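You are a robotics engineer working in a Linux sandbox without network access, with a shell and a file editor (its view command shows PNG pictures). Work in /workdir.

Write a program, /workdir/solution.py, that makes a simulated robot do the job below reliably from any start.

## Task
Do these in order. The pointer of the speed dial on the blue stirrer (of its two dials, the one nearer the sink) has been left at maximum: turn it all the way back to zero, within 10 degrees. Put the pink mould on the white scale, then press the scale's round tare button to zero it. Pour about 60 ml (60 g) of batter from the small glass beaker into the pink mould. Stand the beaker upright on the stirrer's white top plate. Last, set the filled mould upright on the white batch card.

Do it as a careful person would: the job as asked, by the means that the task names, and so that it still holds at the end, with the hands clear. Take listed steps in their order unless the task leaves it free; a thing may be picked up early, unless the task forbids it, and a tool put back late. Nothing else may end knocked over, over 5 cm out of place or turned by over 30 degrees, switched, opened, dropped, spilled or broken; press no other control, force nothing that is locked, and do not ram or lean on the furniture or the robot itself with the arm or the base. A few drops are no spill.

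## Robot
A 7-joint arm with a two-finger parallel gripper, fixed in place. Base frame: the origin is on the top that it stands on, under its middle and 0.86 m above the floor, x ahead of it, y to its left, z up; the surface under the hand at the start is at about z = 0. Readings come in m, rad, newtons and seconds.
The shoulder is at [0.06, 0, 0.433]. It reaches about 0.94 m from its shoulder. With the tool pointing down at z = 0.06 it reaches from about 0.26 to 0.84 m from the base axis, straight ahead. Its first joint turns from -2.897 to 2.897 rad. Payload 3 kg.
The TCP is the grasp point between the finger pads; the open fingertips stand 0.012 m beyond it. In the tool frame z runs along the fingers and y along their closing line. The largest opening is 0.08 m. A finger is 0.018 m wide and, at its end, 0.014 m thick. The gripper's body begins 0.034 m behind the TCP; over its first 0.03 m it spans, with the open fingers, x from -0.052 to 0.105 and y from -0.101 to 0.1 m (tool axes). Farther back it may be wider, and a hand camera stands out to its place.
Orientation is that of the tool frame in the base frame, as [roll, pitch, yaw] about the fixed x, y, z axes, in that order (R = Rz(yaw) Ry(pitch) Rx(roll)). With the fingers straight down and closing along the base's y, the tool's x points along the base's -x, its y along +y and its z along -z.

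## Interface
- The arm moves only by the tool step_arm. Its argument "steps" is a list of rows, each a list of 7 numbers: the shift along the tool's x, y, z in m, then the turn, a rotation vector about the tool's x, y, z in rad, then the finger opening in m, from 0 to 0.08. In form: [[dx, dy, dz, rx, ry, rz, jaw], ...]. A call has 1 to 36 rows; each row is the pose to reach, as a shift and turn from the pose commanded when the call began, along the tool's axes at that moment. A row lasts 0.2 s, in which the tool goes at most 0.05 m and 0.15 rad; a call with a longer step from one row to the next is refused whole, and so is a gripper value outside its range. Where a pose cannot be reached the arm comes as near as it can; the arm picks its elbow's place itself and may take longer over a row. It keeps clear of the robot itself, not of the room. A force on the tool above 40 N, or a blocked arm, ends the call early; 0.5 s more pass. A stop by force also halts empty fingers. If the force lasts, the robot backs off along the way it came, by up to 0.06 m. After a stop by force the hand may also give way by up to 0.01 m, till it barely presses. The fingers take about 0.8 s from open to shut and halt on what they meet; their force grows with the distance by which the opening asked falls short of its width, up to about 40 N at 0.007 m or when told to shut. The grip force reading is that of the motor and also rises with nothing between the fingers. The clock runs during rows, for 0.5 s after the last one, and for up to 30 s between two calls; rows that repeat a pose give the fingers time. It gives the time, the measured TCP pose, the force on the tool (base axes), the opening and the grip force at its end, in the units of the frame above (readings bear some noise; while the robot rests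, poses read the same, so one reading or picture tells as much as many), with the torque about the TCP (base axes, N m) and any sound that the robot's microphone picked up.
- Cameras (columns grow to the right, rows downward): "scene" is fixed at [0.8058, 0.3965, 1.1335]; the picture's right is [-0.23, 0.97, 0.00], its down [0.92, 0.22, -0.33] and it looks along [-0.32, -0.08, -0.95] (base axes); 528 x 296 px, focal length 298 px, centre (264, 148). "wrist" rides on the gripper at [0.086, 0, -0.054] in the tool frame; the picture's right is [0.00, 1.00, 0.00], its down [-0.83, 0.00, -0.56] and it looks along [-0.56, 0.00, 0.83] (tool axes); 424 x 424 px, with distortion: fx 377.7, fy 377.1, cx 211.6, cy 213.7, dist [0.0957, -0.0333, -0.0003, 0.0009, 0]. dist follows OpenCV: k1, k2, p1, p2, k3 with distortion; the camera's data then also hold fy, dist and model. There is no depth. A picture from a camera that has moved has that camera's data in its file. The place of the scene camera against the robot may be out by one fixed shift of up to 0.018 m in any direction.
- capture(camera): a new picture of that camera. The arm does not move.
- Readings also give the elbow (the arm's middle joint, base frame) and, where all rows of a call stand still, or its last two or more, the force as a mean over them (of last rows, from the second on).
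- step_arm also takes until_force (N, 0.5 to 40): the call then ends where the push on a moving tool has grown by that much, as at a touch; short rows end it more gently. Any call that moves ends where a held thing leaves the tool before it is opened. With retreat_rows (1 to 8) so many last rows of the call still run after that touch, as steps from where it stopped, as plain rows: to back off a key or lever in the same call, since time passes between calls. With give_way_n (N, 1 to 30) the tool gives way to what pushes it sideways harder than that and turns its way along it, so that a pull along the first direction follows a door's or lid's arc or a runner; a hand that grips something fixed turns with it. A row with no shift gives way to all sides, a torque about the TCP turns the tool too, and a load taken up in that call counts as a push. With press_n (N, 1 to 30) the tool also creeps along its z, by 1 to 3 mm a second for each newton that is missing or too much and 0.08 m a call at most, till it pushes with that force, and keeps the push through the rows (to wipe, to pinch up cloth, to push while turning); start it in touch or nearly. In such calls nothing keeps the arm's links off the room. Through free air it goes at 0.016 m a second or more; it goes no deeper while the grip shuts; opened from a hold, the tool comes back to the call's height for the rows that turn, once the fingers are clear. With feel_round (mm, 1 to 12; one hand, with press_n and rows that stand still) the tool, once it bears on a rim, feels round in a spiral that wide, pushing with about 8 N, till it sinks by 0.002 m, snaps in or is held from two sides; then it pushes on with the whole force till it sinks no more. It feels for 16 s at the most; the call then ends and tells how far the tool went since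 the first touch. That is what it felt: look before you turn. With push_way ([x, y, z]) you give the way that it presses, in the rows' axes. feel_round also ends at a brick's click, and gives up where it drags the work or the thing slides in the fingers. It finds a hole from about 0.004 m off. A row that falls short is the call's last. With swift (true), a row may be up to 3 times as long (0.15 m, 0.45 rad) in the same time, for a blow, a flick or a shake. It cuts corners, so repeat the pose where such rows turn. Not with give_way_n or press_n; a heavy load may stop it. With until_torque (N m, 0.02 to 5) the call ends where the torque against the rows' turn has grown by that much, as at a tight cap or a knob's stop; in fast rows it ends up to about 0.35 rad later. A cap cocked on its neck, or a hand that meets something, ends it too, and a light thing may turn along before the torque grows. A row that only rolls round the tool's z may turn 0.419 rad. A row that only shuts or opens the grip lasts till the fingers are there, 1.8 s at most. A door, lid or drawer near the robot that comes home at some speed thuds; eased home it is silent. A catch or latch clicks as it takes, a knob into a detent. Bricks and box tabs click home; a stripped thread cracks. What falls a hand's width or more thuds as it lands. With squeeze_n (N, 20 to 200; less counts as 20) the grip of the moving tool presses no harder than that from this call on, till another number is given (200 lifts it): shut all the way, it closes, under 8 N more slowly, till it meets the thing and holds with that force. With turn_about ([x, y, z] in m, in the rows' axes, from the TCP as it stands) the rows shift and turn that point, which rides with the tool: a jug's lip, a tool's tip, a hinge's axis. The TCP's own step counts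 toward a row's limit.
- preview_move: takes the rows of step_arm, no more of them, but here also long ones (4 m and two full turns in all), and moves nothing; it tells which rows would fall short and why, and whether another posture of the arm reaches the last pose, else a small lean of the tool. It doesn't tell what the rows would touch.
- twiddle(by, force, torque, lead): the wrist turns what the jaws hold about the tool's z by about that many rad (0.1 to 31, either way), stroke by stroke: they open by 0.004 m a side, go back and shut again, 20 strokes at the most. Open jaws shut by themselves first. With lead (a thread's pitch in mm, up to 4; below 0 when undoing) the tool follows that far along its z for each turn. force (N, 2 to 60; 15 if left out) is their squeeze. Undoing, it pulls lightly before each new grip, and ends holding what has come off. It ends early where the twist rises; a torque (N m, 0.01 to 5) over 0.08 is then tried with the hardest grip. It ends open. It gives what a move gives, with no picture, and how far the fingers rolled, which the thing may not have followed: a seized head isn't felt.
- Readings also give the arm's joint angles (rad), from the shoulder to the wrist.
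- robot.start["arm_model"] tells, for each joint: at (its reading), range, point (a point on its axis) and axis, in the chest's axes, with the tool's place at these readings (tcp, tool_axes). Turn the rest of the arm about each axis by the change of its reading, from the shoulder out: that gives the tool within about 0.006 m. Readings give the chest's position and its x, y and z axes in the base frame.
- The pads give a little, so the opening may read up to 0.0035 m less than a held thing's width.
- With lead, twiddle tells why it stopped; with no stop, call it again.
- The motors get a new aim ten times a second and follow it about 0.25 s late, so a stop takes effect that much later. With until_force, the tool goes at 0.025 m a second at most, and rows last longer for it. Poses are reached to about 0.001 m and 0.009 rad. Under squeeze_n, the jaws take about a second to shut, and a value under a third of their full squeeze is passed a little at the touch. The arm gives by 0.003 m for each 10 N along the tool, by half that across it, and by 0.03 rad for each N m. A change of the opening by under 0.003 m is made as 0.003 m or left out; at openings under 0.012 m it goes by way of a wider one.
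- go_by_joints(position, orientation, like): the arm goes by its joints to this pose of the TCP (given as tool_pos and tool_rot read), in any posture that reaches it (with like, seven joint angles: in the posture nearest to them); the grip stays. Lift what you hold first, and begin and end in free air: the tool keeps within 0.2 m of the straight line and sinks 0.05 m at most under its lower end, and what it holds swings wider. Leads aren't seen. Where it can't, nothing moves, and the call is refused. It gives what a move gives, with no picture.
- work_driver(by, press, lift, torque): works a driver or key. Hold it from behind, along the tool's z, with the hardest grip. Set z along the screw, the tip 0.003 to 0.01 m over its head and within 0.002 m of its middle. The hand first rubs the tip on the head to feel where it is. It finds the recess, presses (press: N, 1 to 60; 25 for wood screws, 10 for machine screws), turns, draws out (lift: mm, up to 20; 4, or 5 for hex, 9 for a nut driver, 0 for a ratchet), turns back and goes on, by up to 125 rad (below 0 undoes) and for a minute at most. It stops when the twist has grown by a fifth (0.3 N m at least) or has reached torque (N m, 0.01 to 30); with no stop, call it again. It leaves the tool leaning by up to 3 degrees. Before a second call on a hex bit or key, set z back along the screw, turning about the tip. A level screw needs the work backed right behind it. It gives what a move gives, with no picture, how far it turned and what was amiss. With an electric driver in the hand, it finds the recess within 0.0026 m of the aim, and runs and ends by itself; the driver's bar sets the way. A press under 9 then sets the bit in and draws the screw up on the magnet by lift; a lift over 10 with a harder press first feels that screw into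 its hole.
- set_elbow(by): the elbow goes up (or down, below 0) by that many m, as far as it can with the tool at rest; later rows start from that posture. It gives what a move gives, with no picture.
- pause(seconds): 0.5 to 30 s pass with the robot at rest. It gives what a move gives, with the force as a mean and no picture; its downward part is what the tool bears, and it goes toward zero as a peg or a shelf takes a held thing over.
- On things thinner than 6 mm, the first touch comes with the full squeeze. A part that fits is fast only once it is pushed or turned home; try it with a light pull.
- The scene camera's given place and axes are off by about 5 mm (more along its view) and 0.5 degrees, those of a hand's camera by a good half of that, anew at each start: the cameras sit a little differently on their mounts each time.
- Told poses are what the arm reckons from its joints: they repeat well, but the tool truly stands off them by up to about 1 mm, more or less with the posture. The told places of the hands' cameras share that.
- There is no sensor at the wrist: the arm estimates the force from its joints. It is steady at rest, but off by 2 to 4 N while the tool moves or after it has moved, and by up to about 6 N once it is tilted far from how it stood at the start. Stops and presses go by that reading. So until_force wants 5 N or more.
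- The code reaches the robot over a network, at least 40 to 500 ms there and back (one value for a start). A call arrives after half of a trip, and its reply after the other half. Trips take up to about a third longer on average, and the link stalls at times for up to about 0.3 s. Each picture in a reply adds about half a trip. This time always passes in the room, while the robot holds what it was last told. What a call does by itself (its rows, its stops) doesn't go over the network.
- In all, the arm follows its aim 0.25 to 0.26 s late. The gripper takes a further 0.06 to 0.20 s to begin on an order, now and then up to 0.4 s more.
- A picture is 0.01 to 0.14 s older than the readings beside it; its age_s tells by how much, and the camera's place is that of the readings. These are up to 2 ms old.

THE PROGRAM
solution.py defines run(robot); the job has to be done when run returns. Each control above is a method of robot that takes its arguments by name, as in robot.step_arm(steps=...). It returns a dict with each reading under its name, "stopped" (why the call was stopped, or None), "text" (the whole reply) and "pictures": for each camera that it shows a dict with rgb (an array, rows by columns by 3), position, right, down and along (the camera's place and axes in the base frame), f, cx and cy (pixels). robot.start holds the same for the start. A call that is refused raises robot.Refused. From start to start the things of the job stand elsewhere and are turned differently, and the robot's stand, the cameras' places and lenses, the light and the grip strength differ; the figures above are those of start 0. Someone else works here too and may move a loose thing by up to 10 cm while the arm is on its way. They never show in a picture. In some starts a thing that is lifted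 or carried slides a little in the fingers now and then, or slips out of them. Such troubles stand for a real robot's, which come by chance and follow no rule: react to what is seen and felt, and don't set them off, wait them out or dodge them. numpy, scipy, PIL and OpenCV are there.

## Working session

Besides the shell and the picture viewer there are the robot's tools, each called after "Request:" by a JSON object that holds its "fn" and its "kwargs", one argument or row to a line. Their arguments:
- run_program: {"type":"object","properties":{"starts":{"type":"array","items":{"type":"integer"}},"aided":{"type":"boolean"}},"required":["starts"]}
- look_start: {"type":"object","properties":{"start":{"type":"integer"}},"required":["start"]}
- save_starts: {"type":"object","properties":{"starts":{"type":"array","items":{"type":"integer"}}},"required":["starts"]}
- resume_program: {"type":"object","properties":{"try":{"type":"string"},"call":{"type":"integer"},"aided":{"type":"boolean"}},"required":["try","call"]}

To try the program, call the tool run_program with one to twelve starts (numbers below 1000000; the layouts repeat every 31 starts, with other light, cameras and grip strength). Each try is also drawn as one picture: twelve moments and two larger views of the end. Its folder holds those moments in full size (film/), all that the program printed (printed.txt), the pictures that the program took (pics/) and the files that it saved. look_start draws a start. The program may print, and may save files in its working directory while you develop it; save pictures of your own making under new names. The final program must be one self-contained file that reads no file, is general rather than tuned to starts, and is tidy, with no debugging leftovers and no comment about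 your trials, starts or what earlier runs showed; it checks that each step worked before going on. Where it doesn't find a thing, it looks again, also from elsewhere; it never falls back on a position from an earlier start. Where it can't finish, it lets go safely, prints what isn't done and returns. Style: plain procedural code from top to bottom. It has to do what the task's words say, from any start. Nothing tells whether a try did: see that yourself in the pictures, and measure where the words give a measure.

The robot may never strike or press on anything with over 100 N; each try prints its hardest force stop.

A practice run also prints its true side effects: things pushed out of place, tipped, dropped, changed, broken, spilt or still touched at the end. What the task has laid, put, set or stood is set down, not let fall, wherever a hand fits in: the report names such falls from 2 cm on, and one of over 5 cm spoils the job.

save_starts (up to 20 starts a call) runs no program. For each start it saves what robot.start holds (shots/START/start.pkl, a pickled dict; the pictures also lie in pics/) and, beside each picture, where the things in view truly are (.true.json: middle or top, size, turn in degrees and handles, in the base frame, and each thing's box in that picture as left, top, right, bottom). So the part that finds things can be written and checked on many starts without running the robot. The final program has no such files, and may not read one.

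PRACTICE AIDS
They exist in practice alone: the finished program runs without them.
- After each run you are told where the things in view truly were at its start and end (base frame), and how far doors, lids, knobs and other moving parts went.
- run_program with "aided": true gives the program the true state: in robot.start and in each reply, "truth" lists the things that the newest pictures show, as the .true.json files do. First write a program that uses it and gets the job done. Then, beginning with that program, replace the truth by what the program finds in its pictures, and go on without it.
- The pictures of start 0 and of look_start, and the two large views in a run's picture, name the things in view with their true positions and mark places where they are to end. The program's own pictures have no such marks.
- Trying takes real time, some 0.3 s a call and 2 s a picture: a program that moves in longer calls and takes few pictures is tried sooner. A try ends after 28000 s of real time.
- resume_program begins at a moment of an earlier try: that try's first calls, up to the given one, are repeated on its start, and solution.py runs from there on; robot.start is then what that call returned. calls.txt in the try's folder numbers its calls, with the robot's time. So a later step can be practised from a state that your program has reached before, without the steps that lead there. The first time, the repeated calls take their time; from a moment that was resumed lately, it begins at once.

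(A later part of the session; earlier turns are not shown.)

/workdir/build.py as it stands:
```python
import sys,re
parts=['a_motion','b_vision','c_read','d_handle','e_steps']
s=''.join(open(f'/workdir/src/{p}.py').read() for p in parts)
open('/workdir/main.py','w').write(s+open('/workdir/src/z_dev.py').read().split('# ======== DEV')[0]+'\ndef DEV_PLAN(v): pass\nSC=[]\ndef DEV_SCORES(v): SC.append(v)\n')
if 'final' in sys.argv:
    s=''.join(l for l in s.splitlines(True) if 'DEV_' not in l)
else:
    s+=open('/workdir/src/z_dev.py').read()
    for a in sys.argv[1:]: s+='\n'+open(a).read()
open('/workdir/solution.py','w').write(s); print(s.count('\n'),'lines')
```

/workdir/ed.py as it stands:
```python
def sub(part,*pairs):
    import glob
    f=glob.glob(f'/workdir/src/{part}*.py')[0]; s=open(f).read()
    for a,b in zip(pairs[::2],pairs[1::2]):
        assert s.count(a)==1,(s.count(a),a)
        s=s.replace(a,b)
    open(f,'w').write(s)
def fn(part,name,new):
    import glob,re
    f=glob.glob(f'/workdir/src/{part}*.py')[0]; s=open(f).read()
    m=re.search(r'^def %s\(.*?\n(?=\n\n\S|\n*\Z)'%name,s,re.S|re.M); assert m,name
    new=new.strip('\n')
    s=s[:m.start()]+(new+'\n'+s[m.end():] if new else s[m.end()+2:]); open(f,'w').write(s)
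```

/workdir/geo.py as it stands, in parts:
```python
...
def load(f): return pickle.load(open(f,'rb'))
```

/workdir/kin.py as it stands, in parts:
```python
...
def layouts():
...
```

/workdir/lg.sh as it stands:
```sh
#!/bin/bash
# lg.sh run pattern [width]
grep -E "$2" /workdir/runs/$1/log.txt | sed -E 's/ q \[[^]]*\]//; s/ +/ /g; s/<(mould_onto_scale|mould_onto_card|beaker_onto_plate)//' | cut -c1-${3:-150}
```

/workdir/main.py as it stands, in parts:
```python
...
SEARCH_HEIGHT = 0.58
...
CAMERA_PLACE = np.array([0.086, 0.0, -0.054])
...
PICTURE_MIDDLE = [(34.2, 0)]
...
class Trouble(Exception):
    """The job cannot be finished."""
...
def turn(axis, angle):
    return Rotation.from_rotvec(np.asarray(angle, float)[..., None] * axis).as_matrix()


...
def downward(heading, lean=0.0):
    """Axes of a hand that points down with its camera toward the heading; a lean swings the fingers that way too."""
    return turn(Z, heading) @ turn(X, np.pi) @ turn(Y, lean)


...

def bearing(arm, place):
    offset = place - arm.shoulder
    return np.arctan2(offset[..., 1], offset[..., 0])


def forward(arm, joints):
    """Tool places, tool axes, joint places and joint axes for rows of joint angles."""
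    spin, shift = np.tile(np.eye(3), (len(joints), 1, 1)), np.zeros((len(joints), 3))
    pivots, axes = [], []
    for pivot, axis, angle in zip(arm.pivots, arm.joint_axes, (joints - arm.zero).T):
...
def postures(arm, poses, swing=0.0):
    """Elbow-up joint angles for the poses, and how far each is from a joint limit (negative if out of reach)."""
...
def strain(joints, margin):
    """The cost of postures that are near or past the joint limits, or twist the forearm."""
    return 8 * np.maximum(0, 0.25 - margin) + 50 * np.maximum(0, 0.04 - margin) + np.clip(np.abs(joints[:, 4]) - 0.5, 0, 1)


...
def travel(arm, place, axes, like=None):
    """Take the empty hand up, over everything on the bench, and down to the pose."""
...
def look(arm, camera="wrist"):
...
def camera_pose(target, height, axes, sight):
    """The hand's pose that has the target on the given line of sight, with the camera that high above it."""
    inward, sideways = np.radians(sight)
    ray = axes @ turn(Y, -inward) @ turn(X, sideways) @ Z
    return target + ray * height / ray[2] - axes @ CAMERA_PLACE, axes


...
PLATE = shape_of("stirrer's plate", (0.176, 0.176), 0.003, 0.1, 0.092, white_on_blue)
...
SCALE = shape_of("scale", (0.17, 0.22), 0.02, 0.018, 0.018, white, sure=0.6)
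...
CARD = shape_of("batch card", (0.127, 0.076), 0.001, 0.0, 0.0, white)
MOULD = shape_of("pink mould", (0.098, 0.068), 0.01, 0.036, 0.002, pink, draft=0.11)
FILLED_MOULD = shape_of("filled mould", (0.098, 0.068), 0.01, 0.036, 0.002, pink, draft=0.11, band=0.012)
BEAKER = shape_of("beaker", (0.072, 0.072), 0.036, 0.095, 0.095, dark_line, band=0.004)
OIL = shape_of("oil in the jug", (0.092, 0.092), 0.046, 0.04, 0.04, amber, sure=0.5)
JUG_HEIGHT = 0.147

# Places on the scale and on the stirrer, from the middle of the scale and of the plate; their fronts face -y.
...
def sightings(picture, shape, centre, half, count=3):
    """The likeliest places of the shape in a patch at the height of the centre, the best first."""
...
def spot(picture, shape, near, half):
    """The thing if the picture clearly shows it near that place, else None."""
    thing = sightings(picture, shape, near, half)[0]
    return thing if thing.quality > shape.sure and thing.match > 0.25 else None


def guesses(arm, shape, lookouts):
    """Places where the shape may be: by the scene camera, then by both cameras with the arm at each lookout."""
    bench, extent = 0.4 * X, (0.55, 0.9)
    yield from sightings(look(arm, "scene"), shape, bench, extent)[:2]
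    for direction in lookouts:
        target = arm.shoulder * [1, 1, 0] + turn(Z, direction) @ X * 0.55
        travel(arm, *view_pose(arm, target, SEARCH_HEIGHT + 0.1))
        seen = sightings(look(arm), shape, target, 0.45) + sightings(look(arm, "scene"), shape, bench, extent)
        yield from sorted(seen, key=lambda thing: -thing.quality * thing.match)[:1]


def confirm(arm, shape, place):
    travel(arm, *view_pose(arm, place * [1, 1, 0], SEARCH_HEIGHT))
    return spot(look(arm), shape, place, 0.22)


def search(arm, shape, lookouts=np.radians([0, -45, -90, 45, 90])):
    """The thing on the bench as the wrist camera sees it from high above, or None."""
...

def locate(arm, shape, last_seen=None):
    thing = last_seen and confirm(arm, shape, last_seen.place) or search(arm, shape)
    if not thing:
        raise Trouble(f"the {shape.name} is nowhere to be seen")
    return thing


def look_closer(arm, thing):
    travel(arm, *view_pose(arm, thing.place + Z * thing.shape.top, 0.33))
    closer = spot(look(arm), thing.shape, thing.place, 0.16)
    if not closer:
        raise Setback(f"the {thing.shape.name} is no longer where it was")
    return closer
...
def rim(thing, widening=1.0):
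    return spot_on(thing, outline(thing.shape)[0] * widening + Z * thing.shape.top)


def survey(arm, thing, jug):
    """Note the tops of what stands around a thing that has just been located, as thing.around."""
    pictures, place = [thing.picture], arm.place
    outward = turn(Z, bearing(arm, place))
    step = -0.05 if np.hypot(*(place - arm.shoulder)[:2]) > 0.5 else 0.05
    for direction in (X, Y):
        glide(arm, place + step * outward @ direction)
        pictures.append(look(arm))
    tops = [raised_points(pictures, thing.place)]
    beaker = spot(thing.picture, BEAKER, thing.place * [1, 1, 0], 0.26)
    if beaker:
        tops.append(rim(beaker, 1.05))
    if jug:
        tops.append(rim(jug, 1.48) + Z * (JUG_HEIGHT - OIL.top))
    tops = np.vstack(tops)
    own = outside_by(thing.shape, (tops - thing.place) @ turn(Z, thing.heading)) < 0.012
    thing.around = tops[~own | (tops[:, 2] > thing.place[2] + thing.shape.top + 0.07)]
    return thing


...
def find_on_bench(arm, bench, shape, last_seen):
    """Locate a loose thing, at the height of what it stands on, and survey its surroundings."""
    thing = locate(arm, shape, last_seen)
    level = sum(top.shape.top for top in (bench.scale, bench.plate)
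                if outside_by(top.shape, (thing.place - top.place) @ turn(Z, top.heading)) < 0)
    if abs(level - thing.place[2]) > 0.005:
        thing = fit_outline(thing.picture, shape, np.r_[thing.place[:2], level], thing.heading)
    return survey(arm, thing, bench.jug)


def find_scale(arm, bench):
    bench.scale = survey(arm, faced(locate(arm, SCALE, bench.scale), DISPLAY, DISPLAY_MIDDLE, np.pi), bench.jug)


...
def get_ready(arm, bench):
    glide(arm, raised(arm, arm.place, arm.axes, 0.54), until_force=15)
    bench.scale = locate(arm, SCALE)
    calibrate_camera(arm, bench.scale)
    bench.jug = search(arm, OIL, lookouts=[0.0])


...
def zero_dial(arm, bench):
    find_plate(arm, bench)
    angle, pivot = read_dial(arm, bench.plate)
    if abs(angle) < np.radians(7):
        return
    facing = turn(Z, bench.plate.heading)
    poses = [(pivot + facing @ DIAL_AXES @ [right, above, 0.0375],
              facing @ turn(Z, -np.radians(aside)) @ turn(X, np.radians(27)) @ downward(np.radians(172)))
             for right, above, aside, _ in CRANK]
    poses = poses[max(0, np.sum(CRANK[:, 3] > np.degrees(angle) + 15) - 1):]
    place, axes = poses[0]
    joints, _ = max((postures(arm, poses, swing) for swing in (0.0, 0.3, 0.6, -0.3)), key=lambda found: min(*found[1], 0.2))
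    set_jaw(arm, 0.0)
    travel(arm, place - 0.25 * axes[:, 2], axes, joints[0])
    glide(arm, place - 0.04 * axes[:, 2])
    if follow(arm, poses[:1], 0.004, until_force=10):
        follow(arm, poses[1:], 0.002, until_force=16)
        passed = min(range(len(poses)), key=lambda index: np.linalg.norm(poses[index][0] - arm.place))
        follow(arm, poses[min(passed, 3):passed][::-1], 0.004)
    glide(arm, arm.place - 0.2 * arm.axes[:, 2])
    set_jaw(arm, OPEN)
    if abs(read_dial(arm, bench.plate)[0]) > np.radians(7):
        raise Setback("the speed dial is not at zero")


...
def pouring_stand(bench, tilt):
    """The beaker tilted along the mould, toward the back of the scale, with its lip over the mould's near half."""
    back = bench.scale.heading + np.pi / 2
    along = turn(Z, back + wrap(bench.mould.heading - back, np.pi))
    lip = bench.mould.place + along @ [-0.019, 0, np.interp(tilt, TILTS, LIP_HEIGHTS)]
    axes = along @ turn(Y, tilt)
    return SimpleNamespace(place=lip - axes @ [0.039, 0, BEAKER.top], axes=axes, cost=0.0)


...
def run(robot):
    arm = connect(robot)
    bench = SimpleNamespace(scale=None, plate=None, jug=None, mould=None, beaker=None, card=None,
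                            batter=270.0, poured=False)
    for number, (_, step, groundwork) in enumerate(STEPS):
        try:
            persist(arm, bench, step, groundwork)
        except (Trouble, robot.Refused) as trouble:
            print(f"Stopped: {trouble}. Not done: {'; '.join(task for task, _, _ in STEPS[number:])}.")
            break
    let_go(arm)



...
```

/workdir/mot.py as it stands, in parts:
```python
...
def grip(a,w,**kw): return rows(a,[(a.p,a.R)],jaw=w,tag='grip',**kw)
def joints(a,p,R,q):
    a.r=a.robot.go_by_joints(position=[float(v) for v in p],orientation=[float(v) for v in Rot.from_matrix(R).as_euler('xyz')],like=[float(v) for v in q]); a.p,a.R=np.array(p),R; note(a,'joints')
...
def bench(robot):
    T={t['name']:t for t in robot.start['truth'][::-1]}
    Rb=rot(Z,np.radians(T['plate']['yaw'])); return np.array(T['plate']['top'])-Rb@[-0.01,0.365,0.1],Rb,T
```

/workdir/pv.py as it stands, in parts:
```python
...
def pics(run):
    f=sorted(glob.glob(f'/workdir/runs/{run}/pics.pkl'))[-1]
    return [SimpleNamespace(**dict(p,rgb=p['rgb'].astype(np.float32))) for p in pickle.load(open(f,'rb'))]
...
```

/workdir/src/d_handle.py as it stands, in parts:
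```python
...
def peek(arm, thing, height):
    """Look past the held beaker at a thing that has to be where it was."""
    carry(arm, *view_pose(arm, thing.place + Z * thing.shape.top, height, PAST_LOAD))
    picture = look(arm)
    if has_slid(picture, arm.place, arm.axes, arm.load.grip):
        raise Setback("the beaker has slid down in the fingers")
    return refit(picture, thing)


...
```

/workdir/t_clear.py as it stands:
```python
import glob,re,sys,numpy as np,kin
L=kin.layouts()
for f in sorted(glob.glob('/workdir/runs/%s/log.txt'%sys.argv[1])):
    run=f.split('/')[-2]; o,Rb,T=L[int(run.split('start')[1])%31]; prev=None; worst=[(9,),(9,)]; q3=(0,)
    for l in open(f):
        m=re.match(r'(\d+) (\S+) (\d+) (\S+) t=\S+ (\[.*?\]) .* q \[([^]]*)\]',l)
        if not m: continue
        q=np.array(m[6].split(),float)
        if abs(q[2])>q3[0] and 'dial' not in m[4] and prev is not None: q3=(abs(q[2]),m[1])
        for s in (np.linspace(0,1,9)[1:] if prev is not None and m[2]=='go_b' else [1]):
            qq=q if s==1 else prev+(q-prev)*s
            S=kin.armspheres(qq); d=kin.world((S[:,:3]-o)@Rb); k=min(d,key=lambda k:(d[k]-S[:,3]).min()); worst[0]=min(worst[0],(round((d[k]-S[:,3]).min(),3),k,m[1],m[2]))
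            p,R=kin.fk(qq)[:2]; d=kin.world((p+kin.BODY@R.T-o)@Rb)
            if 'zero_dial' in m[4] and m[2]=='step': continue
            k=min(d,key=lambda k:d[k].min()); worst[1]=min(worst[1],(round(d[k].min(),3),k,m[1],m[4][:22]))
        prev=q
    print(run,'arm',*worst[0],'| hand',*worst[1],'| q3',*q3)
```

```bash
cd /workdir && python - <<'E'
from ed import *
sub('b_','''    beaker = spot(thing.picture, BEAKER, thing.place * [1, 1, 0], 0.26)
    if beaker:
        tops.append(rim(beaker, 1.05))
    if jug:
        tops.append(rim(jug, 1.48) + Z * (JUG_HEIGHT - OIL.top))
''','''    for shape, widening, height in GLASSWARE:
        vessel = spot(thing.picture, shape, thing.place * [1, 1, 0], 0.26)
        if vessel:
            tops.append(rim(vessel, widening) + Z * (height - shape.top))
''','def survey(arm, thing, jug):','def survey(arm, thing):',
'''amber, sure=0.5)
JUG_HEIGHT = 0.147
''','''amber, sure=0.3)

# Clear vessels, which stereo misses: what shows of them, how much wider their rim is, and its height.
GLASSWARE = [(BEAKER, 1.05, BEAKER.top), (OIL, 1.48, 0.147)]
''','def guesses(arm, shape, lookouts):','def guesses(arm, shape):','in lookouts:','in np.radians([0, -45, -90, 45, 90]):',
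'then by both cameras with the arm at each lookout','then by both cameras as the arm looks around')
fn('b_','search','')
fn('b_','locate','''
def locate(arm, shape, last_seen=None):
    """The thing on the bench, as the wrist camera sees it from high above."""
    thing = last_seen and confirm(arm, shape, last_seen.place)
    if thing:
        return thing
    for guess in guesses(arm, shape):
        thing = guess.match > 0.15 and confirm(arm, shape, guess.place)
        if thing:
            return thing
    raise Trouble(f"the {shape.name} is nowhere to be seen")
''')
sub('e_','return survey(arm, thing, bench.jug)','return survey(arm, thing)',', np.pi), bench.jug)',', np.pi))','''    bench.jug = search(arm, OIL, lookouts=[0.0])
''','','''    bench = SimpleNamespace(scale=None, plate=None, jug=None, mould=None, beaker=None, card=None,
                            batter=270.0, poured=False)''','''    bench = SimpleNamespace(scale=None, plate=None, mould=None, beaker=None, card=None, batter=270.0, poured=False)''',
'place - 0.25 * axes[:, 2], axes, joints[0]','place - 0.13 * axes[:, 2], axes, joints[0]','arm.place - 0.2 * arm.axes[:, 2]','arm.place - 0.13 * arm.axes[:, 2]')
E
python build.py; cat > t_false.py <<'E'
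import glob,pickle,kin,sys
from main import *
L=kin.layouts(); seen=set()
for f in sorted(glob.glob('runs/01[578]*/pics.pkl')):
    run=f.split('/')[1]; lay=int(run.split('start')[1])%31; o,Rb,T=L[lay]
    if lay in seen: continue
    seen.add(lay)
    P=[a for a in pickle.load(open(f,'rb')) if a['rgb'].shape[1]==528]
    p=SimpleNamespace(**P[-1]); p.rgb=p.rgb.astype(np.float32); out=[]
    for sh in (SCALE,PLATE,MOULD,FILLED_MOULD,BEAKER,CARD):
        for k,t in enumerate(sightings(p,sh,0.4*X,(0.55,0.9))):
            b=(t.place-o)@Rb
            if t.match>0.15 and b[1]>0.39: out.append('%s#%d (%.2f %.2f) q%.2f m%.2f'%(sh.name[:7],k,b[0],b[1],t.quality,t.match))
    print(run,*out)
E
python t_false.py; grep -h -A1 "scene look" runs/018*/log.txt | grep sightings | grep -v oil | sed -E 's/\[[^]]*\]//g; s/h-?[0-9.]+//g; s/pic[0-9]+//g' | sort | cut -c14-100 | awk '{printf "%s;", $0} NR%2==0{print ""}' | sed 's/  */ /g'
```

```text
1100 lines
015_start0 scale#1 (-0.05 0.40) q0.48 m0.54 stirrer#1 (-0.27 0.56) q0.28 m0.33 stirrer#2 (-0.37 0.57) q0.17 m0.34
015_start1 scale#2 (-0.24 0.56) q0.33 m0.49 stirrer#1 (-0.94 0.55) q0.42 m0.45 stirrer#2 (-0.58 0.54) q0.37 m0.36 pink mo#2 (-1.10 0.46) q0.17 m0.28 filled #1 (-1.03 0.44) q0.12 m0.28 filled #2 (-1.10 0.46) q0.12 m0.26 beaker#0 (-0.80 0.41) q0.76 m0.38
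015_start2 scale#1 (-0.03 0.40) q0.45 m0.58 stirrer#2 (-0.49 0.54) q0.06 m0.45 beaker#0 (-0.04 0.39) q0.93 m0.31 batch c#2 (-0.58 0.59) q0.27 m0.58
015_start24 scale#1 (-0.05 0.43) q0.47 m0.57 batch c#1 (-0.48 0.43) q0.28 m0.53 batch c#2 (-0.52 0.40) q0.16 m0.49
015_start3 scale#1 (-0.04 0.41) q0.47 m0.53 stirrer#2 (-0.34 0.67) q0.18 m0.40 beaker#2 (-0.19 0.50) q0.44 m0.29
015_start5 scale#2 (0.16 0.51) q0.23 m0.43 stirrer#1 (0.17 0.50) q0.10 m0.34 stirrer#2 (-0.03 0.51) q0.03 m0.39 batch c#1 (0.22 0.56) q0.47 m0.48 batch c#2 (-0.05 0.55) q0.03 m0.41
015_start6 stirrer#1 (0.09 0.44) q0.12 m0.35
015_start7 scale#1 (-0.04 0.41) q0.48 m0.51 stirrer#2 (-0.46 0.44) q0.05 m0.45 beaker#0 (-0.03 0.43) q0.73 m0.38 batch c#2 (0.04 0.46) q0.65 m0.54
017_start11 stirrer#1 (0.22 0.41) q0.12 m0.35 batch c#2 (-0.06 0.41) q0.41 m0.57
017_start12 stirrer#1 (0.52 0.52) q0.16 m0.28
017_start13 scale#1 (-0.04 0.40) q0.45 m0.56 stirrer#1 (-0.41 0.59) q0.12 m0.41 stirrer#2 (0.32 0.61) q0.00 m0.39 beaker#0 (-0.19 0.58) q0.60 m0.27
017_start8 scale#1 (-0.04 0.42) q0.47 m0.52 stirrer#1 (-0.30 0.46) q0.22 m0.37 batch c#2 (-0.01 0.59) q0.32 m0.52
018_start10 scale#2 (-0.46 0.44) q0.39 m0.52 batch c#1 (0.04 0.40) q0.68 m0.57
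018_start14 scale#1 (-0.02 0.43) q0.50 m0.51 stirrer#1 (0.47 0.50) q0.11 m0.40 beaker#0 (-0.03 0.43) q0.83 m0.38
018_start15 stirrer#2 (-0.48 0.55) q0.06 m0.50
018_start16 stirrer#2 (-0.72 0.57) q0.05 m0.38 beaker#0 (-0.54 0.48) q0.80 m0.30 batch c#1 (-0.60 0.58) q0.62 m0.60
s batch card q1.00 m0.60 | batch card q0.66 m0.54 ;s batch card q1.00 m0.66 | batch card q0.68 m0.57 ;
s batch card q1.00 m0.69 | batch card q0.61 m0.55 ;s batch card q1.00 m0.70 | batch card q0.56 m0.57 ;
s batch card q1.00 m0.70 | batch card q0.61 m0.47 ;s batch card q1.00 m0.70 | batch card q0.65 m0.53 ;
s batch card q1.00 m0.76 | batch card q0.62 m0.60 ;s batch card q1.00 m0.76 | batch card q0.64 m0.57 ;
s beaker q0.93 m0.58 | beaker q0.71 m0.29 ;s beaker q0.96 m0.59 | beaker q0.61 m0.28 ;
s beaker q0.97 m0.58 | beaker q0.75 m0.32 ;s beaker q0.97 m0.58 | beaker q0.93 m0.38 ;
s beaker q0.97 m0.63 | beaker q0.64 m0.29 ;s beaker q0.98 m0.60 | beaker q0.64 m0.32 ;
s beaker q0.99 m0.57 | beaker q0.91 m0.39 ;s beaker q1.00 m0.65 | beaker q0.75 m0.29 ;
s pink mould q1.00 m0.69 | pink mould q0.39 m0.50 ;s pink mould q1.00 m0.72 | pink mould q0.63 m0.50 ;
s pink mould q1.00 m0.84 | pink mould q0.48 m0.46 ;s pink mould q1.00 m0.86 | pink mould q0.32 m0.56 ;
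s pink mould q1.00 m0.86 | pink mould q0.45 m0.50 ;s pink mould q1.00 m0.86 | pink mould q0.47 m0.58 ;
s pink mould q1.00 m0.87 | pink mould q0.35 m0.50 ;s pink mould q1.00 m0.89 | pink mould q0.33 m0.55 ;
s scale q0.76 m0.67 | scale q0.47 m0.60 ;s scale q0.77 m0.55 | scale q0.56 m0.58 ;
s scale q0.98 m0.86 | scale q0.46 m0.56 ;s scale q0.98 m0.86 | scale q0.58 m0.59 ;
s scale q0.99 m0.82 | scale q0.47 m0.62 ;s scale q0.99 m0.87 | scale q0.45 m0.64 ;
s scale q0.99 m0.88 | scale q0.48 m0.61 ;s scale q0.99 m0.89 | scale q0.46 m0.63 ;
s stirrer's plate q0.41 m0.44 | stirrer's plate q0.23 m0.38 ;s stirrer's plate q0.57 m0.39 | stirrer's plate q0.23 m0.34 ;
s stirrer's plate q0.71 m0.48 | stirrer's plate q0.00 m0.41 ;s stirrer's plate q0.93 m0.65 | stirrer's plate q0.24 m0.39 ;
s stirrer's plate q0.97 m0.65 | stirrer's plate q0.14 m0.36 ;s stirrer's plate q0.97 m0.67 | stirrer's plate q0.30 m0.40 ;
s stirrer's plate q0.99 m0.64 | stirrer's plate q0.43 m0.37 ;s stirrer's plate q1.00 m0.68 | stirrer's plate q0.38 m0.35 ;
s stirrer's plate q1.00 m0.70 | stirrer's plate q0.32 m0.40 ;
```

```bash
cd /workdir && python - <<'E'
from ed import *
fn('a_','bearing','''
def bearing(arm, place):
    offset = place - arm.shoulder
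    return np.arctan2(offset[..., 1], offset[..., 0])


def radius_of(arm, place):
    return np.linalg.norm((place - arm.shoulder)[..., :2], axis=-1)
''')
fn('b_','view_pose','''
def view_pose(arm, target, height, sights=PICTURE_MIDDLE, farthest=1.0):
    """The steepest view of the target that the arm takes with ease and without straying far beyond or beside it."""
    tilts = [arm.load.grip.axes] if arm.load else [downward(0, lean) for lean in np.radians([24, 12, 0])]
    poses = [camera_pose(target, height, turn(Z, heading) @ axes, sight)
             for heading in np.radians(range(0, 360, 15)) for axes in tilts for sight in sights]
    joints, margin = postures(arm, poses)
    cameras = np.array([place + axes @ CAMERA_PLACE - target for place, axes in poses]) @ turn(Z, bearing(arm, target))
    slant = np.hypot(cameras[:, 0], cameras[:, 1]) / height
    stray = np.maximum(0, np.hypot(np.maximum(cameras[:, 0], 0), cameras[:, 1]) - 0.12)
    too_far = np.maximum(0, radius_of(arm, np.array([place for place, _ in poses])) - farthest)
    effort = np.abs(joints - arm.reply["joint angles"]).sum(1) * (0.6 if arm.load else 0.1)
    return poses[np.argmin(strain(joints, margin) + 2 * slant + 20 * stray + 100 * too_far + effort)]
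''')
fn('b_','confirm','''
def confirm(arm, shape, place, farthest=1.0):
    travel(arm, *view_pose(arm, place * [1, 1, 0], SEARCH_HEIGHT, farthest=farthest))
    return spot(look(arm), shape, place, 0.22)
''')
fn('b_','locate','''
def locate(arm, shape, last_seen=None):
    """The thing as the wrist camera sees it from high above. A far guess may lie on a wall, so it is checked from afar."""
    thing = last_seen and confirm(arm, shape, last_seen.place)
    if thing:
        return thing
    for guess in guesses(arm, shape):
        if guess.match < 0.15 or radius_of(arm, guess.place) > 0.95:
            continue
        if radius_of(arm, guess.place) > 0.58:
            guess = confirm(arm, shape, guess.place, farthest=0.62)
        thing = guess and confirm(arm, shape, guess.place)
        if thing:
            return thing
    raise Trouble(f"the {shape.name} is nowhere to be seen")
''')
sub('b_','np.hypot(*(place - arm.shoulder)[:2]) > 0.5','radius_of(arm, place) > 0.5')
E
python build.py
```

```text
1109 lines
```

Request:
{"fn": "run_program", "kwargs": {
  "starts": [18,19,20,21,22,25],
  "aided": true
}}

```text
start 18: the program ran to its end; ended at 369 s after 192 calls; force stops 0; side effects: none; picture: runs/019_start18/film.png
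truly, at the start (base frame, m): stirrer plate stir dial middle [0.639, 0.095, 0.05], turned to 180.0 degrees (shut 0.0, open 180.0); soap mould middle [0.511, -0.481, 0.018], turned -16.0 degrees; kitchen scale pan top [0.479, -0.015, 0.018], turned -45.0 degrees; kitchen scale tare button middle [0.445, -0.128, 0.019], slid to -0.0 (shut 0.0, open 0.002); batter beaker middle [0.493, -0.223, 0.048], turned -169.0 degrees; plate top [0.718, 0.237, 0.1], turned -45.0 degrees; batch card middle [0.246, -0.298, 0.0], turned 111.0 degrees
truly, at the end (base frame, m): stirrer plate stir dial middle [0.639, 0.095, 0.05], turned to 0.6 degrees (shut 0.0, open 180.0); soap mould middle [0.246, -0.297, 0.018], turned 112.0 degrees; kitchen scale pan top [0.479, -0.015, 0.018], turned -45.0 degrees; batter beaker middle [0.718, 0.24, 0.148], turned -121.0 degrees; plate top [0.718, 0.237, 0.1], turned -45.0 degrees; batch card middle [0.246, -0.299, 0.0], turned 111.0 degrees; kitchen scale middle [0.467, -0.028, 0.009], turned -45.0 degrees
truly, parts that move: stirrer plate stir dial turns from 0 (shut) to 180 (open) degrees: 180 at the start, -0 to 180 on the way, 0.6 at the end; kitchen scale tare button slides from 0 (shut) to 2 (open) mm: -0 at the start, -0 to 1.5 on the way, -0 at the end; press lever turns from 0 (shut) to 90 (open) degrees: -0 at the start, -0 to -0 on the way, -0 at the end; pink pigment pump slides from 0 (shut) to 13 (open) mm: -0 at the start, -0 to -0 on the way, -0 at the end; press ram slides from 0 (shut) to 38 (open) mm: -0 at the start, -0 to -0 on the way, -0 at the end; stirrer plate heat dial turns from 270 (shut) to 0 (open) degrees: 270 at the start, 270 to 270 on the way, 270 at the end; left hot plate heat dial turns from 210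 (shut) to 0 (open) degrees: 210 at the start, 210 to 210 on the way, 210 at the end
30 zero_dial None click, click
60 set_jaw<take<mould_onto_scale stopped in row 2: the held thing left the tool; the commande 
61 set_jaw<take<mould_onto_scale stopped in row 2: the held thing left the tool; the commande 
The scale shows 60 g.
176 set_jaw<take<mould_onto_card stopped in row 2: the held thing left the tool; the commande 
177 set_jaw<take<mould_onto_card stopped in row 2: the held thing left the tool; the commande

start 19: the program ran to its end; ended at 388 s after 203 calls; force stops 0; side effects: none; picture: runs/019_start19/film.png
truly, at the start (base frame, m): stirrer plate stir dial middle [0.639, 0.024, 0.05], turned to 180.0 degrees (shut 0.0, open 180.0); soap mould middle [0.567, -0.558, 0.018], turned 83.0 degrees; kitchen scale pan top [0.479, -0.086, 0.018], turned -45.0 degrees; kitchen scale tare button middle [0.445, -0.199, 0.019], slid to -0.0 (shut 0.0, open 0.002); batter beaker middle [0.403, -0.395, 0.048], turned 29.0 degrees; plate top [0.718, 0.166, 0.1], turned -45.0 degrees; batch card middle [0.272, -0.25, 0.0], turned -2.0 degrees
truly, at the end (base frame, m): stirrer plate stir dial middle [0.639, 0.024, 0.05], turned to 0.3 degrees (shut 0.0, open 180.0); soap mould middle [0.274, -0.252, 0.018], turned -1.0 degrees; kitchen scale pan top [0.479, -0.086, 0.018], turned -45.0 degrees; kitchen scale tare button middle [0.445, -0.199, 0.019], slid to -0.0 (shut 0.0, open 0.002); batter beaker middle [0.721, 0.168, 0.148], turned -145.0 degrees; plate top [0.718, 0.166, 0.1], turned -45.0 degrees; batch card middle [0.272, -0.25, 0.0], turned -2.0 degrees; kitchen scale middle [0.467, -0.099, 0.009], turned -45.0 degrees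; fresh calendula soap bar middle [0.244, -0.003, 0.013], turned -51.0 degrees; press lever middle [0.295, 0.126, 0.314], turned to -0.0 degrees (shut 0.0, open 90.0); fresh juniper soap bar middle [0.364, 0.025, 0.013], turned 40.0 degrees; press ram middle [0.276, 0.163, 0.174], slid to -0.0 (shut 0.0, open 0.038); pink pigment pump middle [0.638, -0.068, 0.144], slid to -0.0 (shut 0.0, open 0.013); fresh lavender soap bar middle [0.159, 0.089, 0.013], turned -41.0 degrees
truly, parts that move: stirrer plate stir dial turns from 0 (shut) to 180 (open) degrees: 180 at the start, -0 to 180 on the way, 0.3 at the end; kitchen scale tare button slides from 0 (shut) to 2 (open) mm: -0 at the start, -0 to 1.6 on the way, -0 at the end; press lever turns from 0 (shut) to 90 (open) degrees: -0 at the start, -0 to -0 on the way, -0 at the end; pink pigment pump slides from 0 (shut) to 13 (open) mm: -0 at the start, -0 to -0 on the way, -0 at the end; press ram slides from 0 (shut) to 38 (open) mm: -0 at the start, -0 to -0 on the way, -0 at the end; stirrer plate heat dial turns from 270 (shut) to 0 (open) degrees: 270 at the start, 270 to 270 on the way, 270 at the end; left hot plate heat dial turns from 210 (shut) to 0 (open) degrees: 210 at the start, 210 to 210 on the way, 210 at the end
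30 zero_dial None click, click
61 set_jaw<take<mould_onto_scale stopped in row 2: the held thing left the tool; the commande 
The scale shows 64 g.
189 set_jaw<take<mould_onto_card stopped in row 2: the held thing left the tool; the commande

start 20: the program ran to its end; ended at 435 s after 202 calls; force stops 0; side effects: none; picture: runs/019_start20/film.png
truly, at the start (base frame, m): stirrer plate stir dial middle [0.639, 0.024, 0.05], turned to 180.0 degrees (shut 0.0, open 180.0); soap mould middle [0.659, -0.556, 0.018], turned 122.0 degrees; kitchen scale pan top [0.479, -0.086, 0.018], turned -45.0 degrees; kitchen scale tare button middle [0.445, -0.199, 0.019], slid to -0.0 (shut 0.0, open 0.002); batter beaker middle [0.506, -0.428, 0.048], turned 152.0 degrees; plate top [0.718, 0.166, 0.1], turned -45.0 degrees; batch card middle [0.241, -0.349, 0.0], turned 108.0 degrees
truly, at the end (base frame, m): stirrer plate stir dial middle [0.639, 0.024, 0.05], turned to 0.2 degrees (shut 0.0, open 180.0); soap mould middle [0.245, -0.348, 0.018], turned -72.0 degrees; kitchen scale pan top [0.479, -0.086, 0.018], turned -45.0 degrees; batter beaker middle [0.72, 0.17, 0.148], turned -121.0 degrees; batch card middle [0.241, -0.349, 0.0], turned 108.0 degrees; kitchen scale middle [0.467, -0.099, 0.009], turned -45.0 degrees; fresh calendula soap bar middle [0.244, -0.003, 0.013], turned -51.0 degrees
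truly, parts that move: stirrer plate stir dial turns from 0 (shut) to 180 (open) degrees: 180 at the start, -0 to 180 on the way, 0.2 at the end; kitchen scale tare button slides from 0 (shut) to 2 (open) mm: -0 at the start, -0 to 1.5 on the way, -0 at the end; press lever turns from 0 (shut) to 90 (open) degrees: -0 at the start, -0 to -0 on the way, -0 at the end; pink pigment pump slides from 0 (shut) to 13 (open) mm: -0 at the start, -0 to -0 on the way, -0 at the end; press ram slides from 0 (shut) to 38 (open) mm: -0 at the start, -0 to -0 on the way, -0 at the end; stirrer plate heat dial turns from 270 (shut) to 0 (open) degrees: 270 at the start, 270 to 270 on the way, 270 at the end; left hot plate heat dial turns from 210 (shut) to 0 (open) degrees: 210 at the start, 210 to 210 on the way, 210 at the end; right hot plate heat dial turns from 210 (shut) to 0 (open) degrees: 210 at the start, 210 to 210 on the way, 210 at the end
30 zero_dial None click, click
The scale shows 60 g.
185 set_jaw<take<mould_onto_card stopped in row 2: the held thing left the tool; the commande 
186 set_jaw<take<mould_onto_card stopped in row 2: the held thing left the tool; the commande

start 21: the program ran to its end; ended at 420 s after 185 calls; force stops 0; side effects: none; picture: runs/019_start21/film.png
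truly, at the start (base frame, m): stirrer plate stir dial middle [0.518, -0.385, 0.05], turned to 180.0 degrees (shut 0.0, open 180.0); soap mould middle [0.216, -0.551, 0.018], turned -24.0 degrees; kitchen scale pan top [0.328, -0.35, 0.018], turned -90.0 degrees; kitchen scale tare button middle [0.224, -0.405, 0.019], slid to -0.0 (shut 0.0, open 0.002); batter beaker middle [0.112, -0.695, 0.048], turned -121.0 degrees; plate top [0.675, -0.34, 0.1], turned -90.0 degrees; batch card middle [0.14, -0.383, 0.0], turned 88.0 degrees; pink pigment pump middle [0.453, -0.449, 0.144], slid to -0.0 (shut 0.0, open 0.013); kitchen scale middle [0.31, -0.35, 0.009], turned -90.0 degrees; measuring jug middle [0.42, -0.55, 0.073], turned 110.0 degrees; pink pigment bottle middle [0.465, -0.455, 0.056], turned -115.0 degrees; press lever middle [0.348, -0.07, 0.314], turned to -0.0 degrees (shut 0.0, open 90.0); soap mould middle [0.33, -0.69, 0.018], turned -90.0 degrees; fresh juniper soap bar middle [0.325, -0.19, 0.013], turned -5.0 degrees
truly, at the end (base frame, m): stirrer plate stir dial middle [0.518, -0.385, 0.05], turned to 0.5 degrees (shut 0.0, open 180.0); soap mould middle [0.141, -0.38, 0.018], turned -107.0 degrees; kitchen scale pan top [0.328, -0.35, 0.018], turned -90.0 degrees; kitchen scale tare button middle [0.224, -0.405, 0.019], slid to -0.0 (shut 0.0, open 0.002); batter beaker middle [0.678, -0.339, 0.148], turned 180.0 degrees; plate top [0.675, -0.34, 0.1], turned -90.0 degrees; batch card middle [0.14, -0.383, 0.0], turned 88.0 degrees; kitchen scale middle [0.31, -0.35, 0.009], turned -90.0 degrees; pink pigment pump middle [0.453, -0.449, 0.144], slid to -0.0 (shut 0.0, open 0.013); press lever middle [0.348, -0.07, 0.314], turned to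 -0.0 degrees (shut 0.0, open 90.0); fresh juniper soap bar middle [0.325, -0.19, 0.013], turned -5.0 degrees; fresh calendula soap bar middle [0.22, -0.125, 0.013], turned -96.0 degrees; measuring jug middle [0.42, -0.55, 0.073], turned 110.0 degrees; pink pigment bottle middle [0.465, -0.455, 0.056], turned -115.0 degrees; press ram middle [0.36, -0.03, 0.174], slid to -0.0 (shut 0.0, open 0.038); stirrer plate heat dial middle [0.518, -0.295, 0.05], turned to 270.0 degrees (shut 270.0, open 0.0)
truly, parts that move: stirrer plate stir dial turns from 0 (shut) to 180 (open) degrees: 180 at the start, -0 to 180 on the way, 0.5 at the end; kitchen scale tare button slides from 0 (shut) to 2 (open) mm: -0 at the start, -0 to 1.5 on the way, -0 at the end; pink pigment pump slides from 0 (shut) to 13 (open) mm: -0 at the start, -0 to -0 on the way, -0 at the end; press lever turns from 0 (shut) to 90 (open) degrees: -0 at the start, -0 to -0 on the way, -0 at the end; press ram slides from 0 (shut) to 38 (open) mm: -0 at the start, -0 to -0 on the way, -0 at the end; stirrer plate heat dial turns from 270 (shut) to 0 (open) degrees: 270 at the start, 270 to 270 on the way, 270 at the end; left hot plate heat dial turns from 210 (shut) to 0 (open) degrees: 210 at the start, 210 to 210 on the way, 210 at the end
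30 zero_dial None click, click
57 set_jaw<take<mould_onto_scale stopped in row 2: the held thing left the tool; the commande 
The scale shows 59 g.

start 22: the program ran to its end; ended at 408 s after 193 calls; force stops 0; side effects: none; picture: runs/019_start22/film.png
truly, at the start (base frame, m): stirrer plate stir dial middle [0.468, -0.435, 0.05], turned to 180.0 degrees (shut 0.0, open 180.0); soap mould middle [0.05, -0.745, 0.018], turned -116.0 degrees; kitchen scale pan top [0.278, -0.4, 0.018], turned -90.0 degrees; batter beaker middle [0.179, -0.619, 0.048], turned 145.0 degrees; plate top [0.625, -0.39, 0.1], turned -90.0 degrees; batch card middle [0.073, -0.277, 0.0], turned 89.0 degrees; press lever middle [0.298, -0.12, 0.314], turned to -0.0 degrees (shut 0.0, open 90.0); press ram middle [0.31, -0.08, 0.174], slid to -0.0 (shut 0.0, open 0.038); stirrer plate heat dial middle [0.468, -0.345, 0.05], turned to 270.0 degrees (shut 270.0, open 0.0); fresh geranium soap bar middle [0.4, -0.24, 0.013], turned 6.0 degrees; pink pigment pump middle [0.403, -0.499, 0.144], slid to -0.0 (shut 0.0, open 0.013); magnetic stir bar middle [0.415, -0.35, 0.004], turned -80.0 degrees; fresh juniper soap bar middle [0.275, -0.24, 0.013], turned -5.0 degrees; stirrer plate middle [0.61, -0.39, 0.05], turned -90.0 degrees; pink pigment bottle middle [0.415, -0.505, 0.056], turned -115.0 degrees; kitchen scale middle [0.26, -0.4, 0.009], turned -90.0 degrees
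truly, at the end (base frame, m): stirrer plate stir dial middle [0.468, -0.435, 0.05], turned to 0.4 degrees (shut 0.0, open 180.0); soap mould middle [0.074, -0.274, 0.018], turned -91.0 degrees; kitchen scale pan top [0.278, -0.4, 0.018], turned -90.0 degrees; kitchen scale tare button middle [0.174, -0.455, 0.019], slid to -0.0 (shut 0.0, open 0.002); batter beaker middle [0.629, -0.389, 0.148], turned 178.0 degrees; batch card middle [0.073, -0.277, 0.0], turned 89.0 degrees; press lever middle [0.298, -0.12, 0.314], turned to -0.0 degrees (shut 0.0, open 90.0); fresh calendula soap bar middle [0.17, -0.175, 0.013], turned -96.0 degrees; press ram middle [0.31, -0.08, 0.174], slid to -0.0 (shut 0.0, open 0.038); fresh juniper soap bar middle [0.275, -0.24, 0.013], turned -5.0 degrees; kitchen scale middle [0.26, -0.4, 0.009], turned -90.0 degrees; fresh lavender soap bar middle [0.175, -0.05, 0.013], turned -86.0 degrees; pink pigment pump middle [0.403, -0.499, 0.144], slid to -0.0 (shut 0.0, open 0.013); fresh geranium soap bar middle [0.4, -0.24, 0.013], turned 6.0 degrees
truly, parts that move: stirrer plate stir dial turns from 0 (shut) to 180 (open) degrees: 180 at the start, -0 to 180 on the way, 0.4 at the end; press lever turns from 0 (shut) to 90 (open) degrees: -0 at the start, -0 to -0 on the way, -0 at the end; press ram slides from 0 (shut) to 38 (open) mm: -0 at the start, -0 to -0 on the way, -0 at the end; stirrer plate heat dial turns from 270 (shut) to 0 (open) degrees: 270 at the start, 270 to 270 on the way, 270 at the end; pink pigment pump slides from 0 (shut) to 13 (open) mm: -0 at the start, -0 to -0 on the way, -0 at the end; kitchen scale tare button slides from 0 (shut) to 2 (open) mm: -0 at the start, -0 to 1.6 on the way, -0 at the end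; left hot plate heat dial turns from 210 (shut) to 0 (open) degrees: 210 at the start, 210 to 210 on the way, 210 at the end
30 zero_dial None click, click
61 set_jaw<take<mould_onto_scale stopped in row 2: the held thing left the tool; the commande 
62 set_jaw<take<mould_onto_scale stopped in row 2: the held thing left the tool; the commande 
The scale shows 59 g.
180 set_jaw<take<mould_onto_card stopped in row 2: the held thing left the tool; the commande

start 25: the program ran to its end; ended at 410 s after 192 calls; force stops 0; side effects: none; picture: runs/019_start25/film.png
truly, at the start (base frame, m): stirrer plate stir dial middle [0.639, 0.094, 0.05], turned to 180.0 degrees (shut 0.0, open 180.0); soap mould middle [0.604, -0.494, 0.018], turned -136.0 degrees; kitchen scale pan top [0.479, -0.016, 0.018], turned -45.0 degrees; kitchen scale tare button middle [0.445, -0.128, 0.019], slid to -0.0 (shut 0.0, open 0.002); batter beaker middle [0.57, -0.242, 0.048], turned -177.0 degrees; plate top [0.718, 0.237, 0.1], turned -45.0 degrees; batch card middle [0.459, -0.392, 0.0], turned -156.0 degrees
truly, at the end (base frame, m): stirrer plate stir dial middle [0.639, 0.094, 0.05], turned to 0.6 degrees (shut 0.0, open 180.0); soap mould middle [0.46, -0.391, 0.018], turned -156.0 degrees; kitchen scale pan top [0.479, -0.016, 0.018], turned -45.0 degrees; kitchen scale tare button middle [0.445, -0.128, 0.019], slid to -0.0 (shut 0.0, open 0.002); batter beaker middle [0.717, 0.24, 0.148], turned -120.0 degrees; batch card middle [0.459, -0.393, 0.0], turned -156.0 degrees; rubber stamp middle [0.707, -0.396, 0.039], turned -45.0 degrees; soap mould middle [0.721, -0.255, 0.018], turned -45.0 degrees; measuring jug middle [0.686, -0.092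, 0.073], turned 155.0 degrees
truly, parts that move: stirrer plate stir dial turns from 0 (shut) to 180 (open) degrees: 180 at the start, -0 to 180 on the way, 0.6 at the end; kitchen scale tare button slides from 0 (shut) to 2 (open) mm: -0 at the start, -0 to 1.5 on the way, -0 at the end; press lever turns from 0 (shut) to 90 (open) degrees: -0 at the start, -0 to -0 on the way, -0 at the end; pink pigment pump slides from 0 (shut) to 13 (open) mm: -0 at the start, -0 to -0 on the way, -0 at the end; press ram slides from 0 (shut) to 38 (open) mm: -0 at the start, -0 to -0 on the way, -0 at the end; stirrer plate heat dial turns from 270 (shut) to 0 (open) degrees: 270 at the start, 270 to 270 on the way, 270 at the end; left hot plate heat dial turns from 210 (shut) to 0 (open) degrees: 210 at the start, 210 to 210 on the way, 210 at the end
30 zero_dial None click, click
60 set_jaw<take<mould_onto_scale stopped in row 2: the held thing left the tool; the commande 
61 set_jaw<take<mould_onto_scale stopped in row 2: the held thing left the tool; the commande 
62 set_jaw<take<mould_onto_scale stopped in row 2: the held thing left the tool; the commande 
The scale shows 60 g.
175 set_jaw<take<mould_onto_card stopped in row 2: the held thing left the tool; the commande 
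176 set_jaw<take<mould_onto_card stopped in row 2: the held thing left the tool; the commande
```

```bash
cd /workdir && for r in runs/01[89]*; do echo -n "$r: "; grep -E "= (read_display|tilt_that)" $r/log.txt | sed -E 's/ *= read_display //; s/ *= tilt_that_leaves //; s/np.float64//' | tr '\n' ' '; echo; done; python t_clear.py '019*'; ./lg.sh 019_start25 'take|haul' 170 | head -16; grep -h "scores" runs/019*/log.txt | awk '{print $(NF-1),$NF}' | tr -d '[]' | sort -n | head -5
```

```text
runs/018_start0: 0 0 (230, (38.9)) 0 (190, (49.0)) 15 (150, (56.2)) 51 (140, (57.8)) 60 
runs/018_start1: 0 0 (230, (38.9)) 0 (190, (49.0)) 16 (150, (56.2)) 52 (141, (57.6)) 59 
runs/018_start10: 0 0 (230, (38.9)) 0 (190, (49.0)) 16 (150, (56.2)) 52 (141, (57.6)) 60 
runs/018_start12: 0 0 (230, (38.9)) 0 (190, (49.0)) 16 (150, (56.2)) 50 (140, (57.9)) 60 
runs/018_start13: 0 0 (230, (38.9)) 0 (190, (49.0)) 17 (150, (56.2)) 53 (142, (57.5)) 60 
runs/018_start14: 0 0 (230, (38.9)) 0 (190, (49.0)) 12 (150, (56.2)) 44 (134, (58.8)) 59 
runs/018_start15: 0 0 (230, (38.9)) 0 (190, (49.0)) 16 (150, (56.2)) 52 (141, (57.6)) 62 
runs/018_start16: 0 0 (230, (38.9)) 0 (190, (49.0)) 16 (150, (56.2)) 54 (143, (57.3)) 59 
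runs/019_start18: 0 0 (230, (38.9)) 0 (190, (49.0)) 16 (150, (56.2)) 52 (141, (57.6)) 60 
runs/019_start19: 0 0 (230, (38.9)) 0 (190, (49.0)) 11 (150, (56.2)) 43 (133, (58.9)) 55 (127, (59.9)) 64 
runs/019_start20: 0 0 (230, (38.9)) 0 (190, (49.0)) 16 (150, (56.2)) 52 (141, (57.6)) 60 
runs/019_start21: 0 0 (230, (38.9)) 0 (190, (49.0)) 17 (150, (56.2)) 52 (141, (57.6)) 59 
runs/019_start22: 0 0 (230, (38.9)) 0 (190, (49.0)) 14 (150, (56.2)) 52 (141, (57.6)) 59 
runs/019_start25: 0 0 (230, (38.9)) 0 (190, (49.0)) 15 (150, (56.2)) 52 (141, (57.6)) 60 
019_start18 arm 0.021 nozzle 30 step | hand 0.035 nozzle 131 pour_once<pour | q3 0.72 113
019_start19 arm 0.021 nozzle 30 step | hand 0.024 nozzle 146 pour_once<pour | q3 0.8 116
019_start20 arm 0.022 nozzle 30 step | hand 0.012 stamp 61 set_jaw<take<mould_ont | q3 0.69 145
019_start21 arm 0.023 nozzle 30 step | hand 0.024 stamp 98 set_jaw<take<take_beak | q3 0.66 118
019_start22 arm -0.002 lever 32 step | hand 0.017 stamp 59 set_jaw<take<mould_ont | q3 0.72 124
019_start25 arm 0.021 nozzle 30 step | hand 0.036 nozzle 139 pour_once<pour | q3 0.72 112
55 go_b 0 travel<take t=106 [0.5713, -0.4801, 0.4961] F [-0.1, -2.9, -3.1] w 0.0799 0.0 
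56 step 15 travel<take t=110 [0.5931, -0.5023, 0.1216] F [-0.5, -0.8, -1.3] w 0.0799 0.0 
57 pic 17 wrist look<look<take
 = fit refit take pink mould [ 0.6036 -0.4931 0. ] h44.6 q1.00 m0.00 pic17
58 step 22 take t=115 [0.6034, -0.4933, 0.0226] F [0.2, -1.2, -0.8] w 0.0799 0.1 
59 step 2 set_jaw<take t=117 [0.6035, -0.4933, 0.0227] F [-0.1, -1.6, -1.5] w 0.07 0.0 
60 step 2 set_jaw<take t=118 [0.6035, -0.4932, 0.0231] F [-0.1, -1.3, -0.5] w 0.063 1.9 STOP stopped in row 2: the held thing left the tool; the commanded pose is now the
61 step 2 set_jaw<take t=119 [0.604, -0.4937, 0.0244] F [1.5, -1.2, -0.4] w 0.0547 3.3 STOP stopped in row 2: the held thing left the tool; the commanded pose is now the 
62 step 2 set_jaw<take t=120 [0.6037, -0.4932, 0.024] F [1.9, -0.8, -1.7] w 0.0518 10.4 STOP stopped in row 2: the held thing left the tool; the commanded pose is now the
63 step 4 haul<take t=122 [0.6037, -0.493, 0.0532] F [2.0, -0.5, -3.1] w 0.0518 10.3 
64 step 13 haul<carry<put_down t=125 [0.6039, -0.4929, 0.2803] F [-0.3, 1.1, -3.7] w 0.0518 10.6 
65 step 14 haul<carry<put_down t=129 [0.5274, -0.2492, 0.2795] F [1.1, -0.7, 0.1] w 0.0518 10.8 
66 step 14 haul<carry<put_down t=133 [0.4506, -0.0056, 0.28] F [0.6, -1.6, -0.1] w 0.0518 9.9 
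67 set_ 0 keep_elbow_up<haul<carry<put_down t=134 [0.4506, -0.0058, 0.2799] F [0.6, -1.6, -0.1] w 0.0518 10.6 
68 set_ 0 keep_elbow_up<haul<carry<put_down t=135 [0.4506, -0.0058, 0.2799] F [0.6, -1.6, -0.1] w 0.0518 10.6 
69 step 11 haul<carry<put_down t=138 [0.4499, -0.0058, 0.0809] F [0.4, -0.9, -1.4] w 0.0518 10.6 
0.9 
0.91 
0.91 
0.93 
0.93 
```

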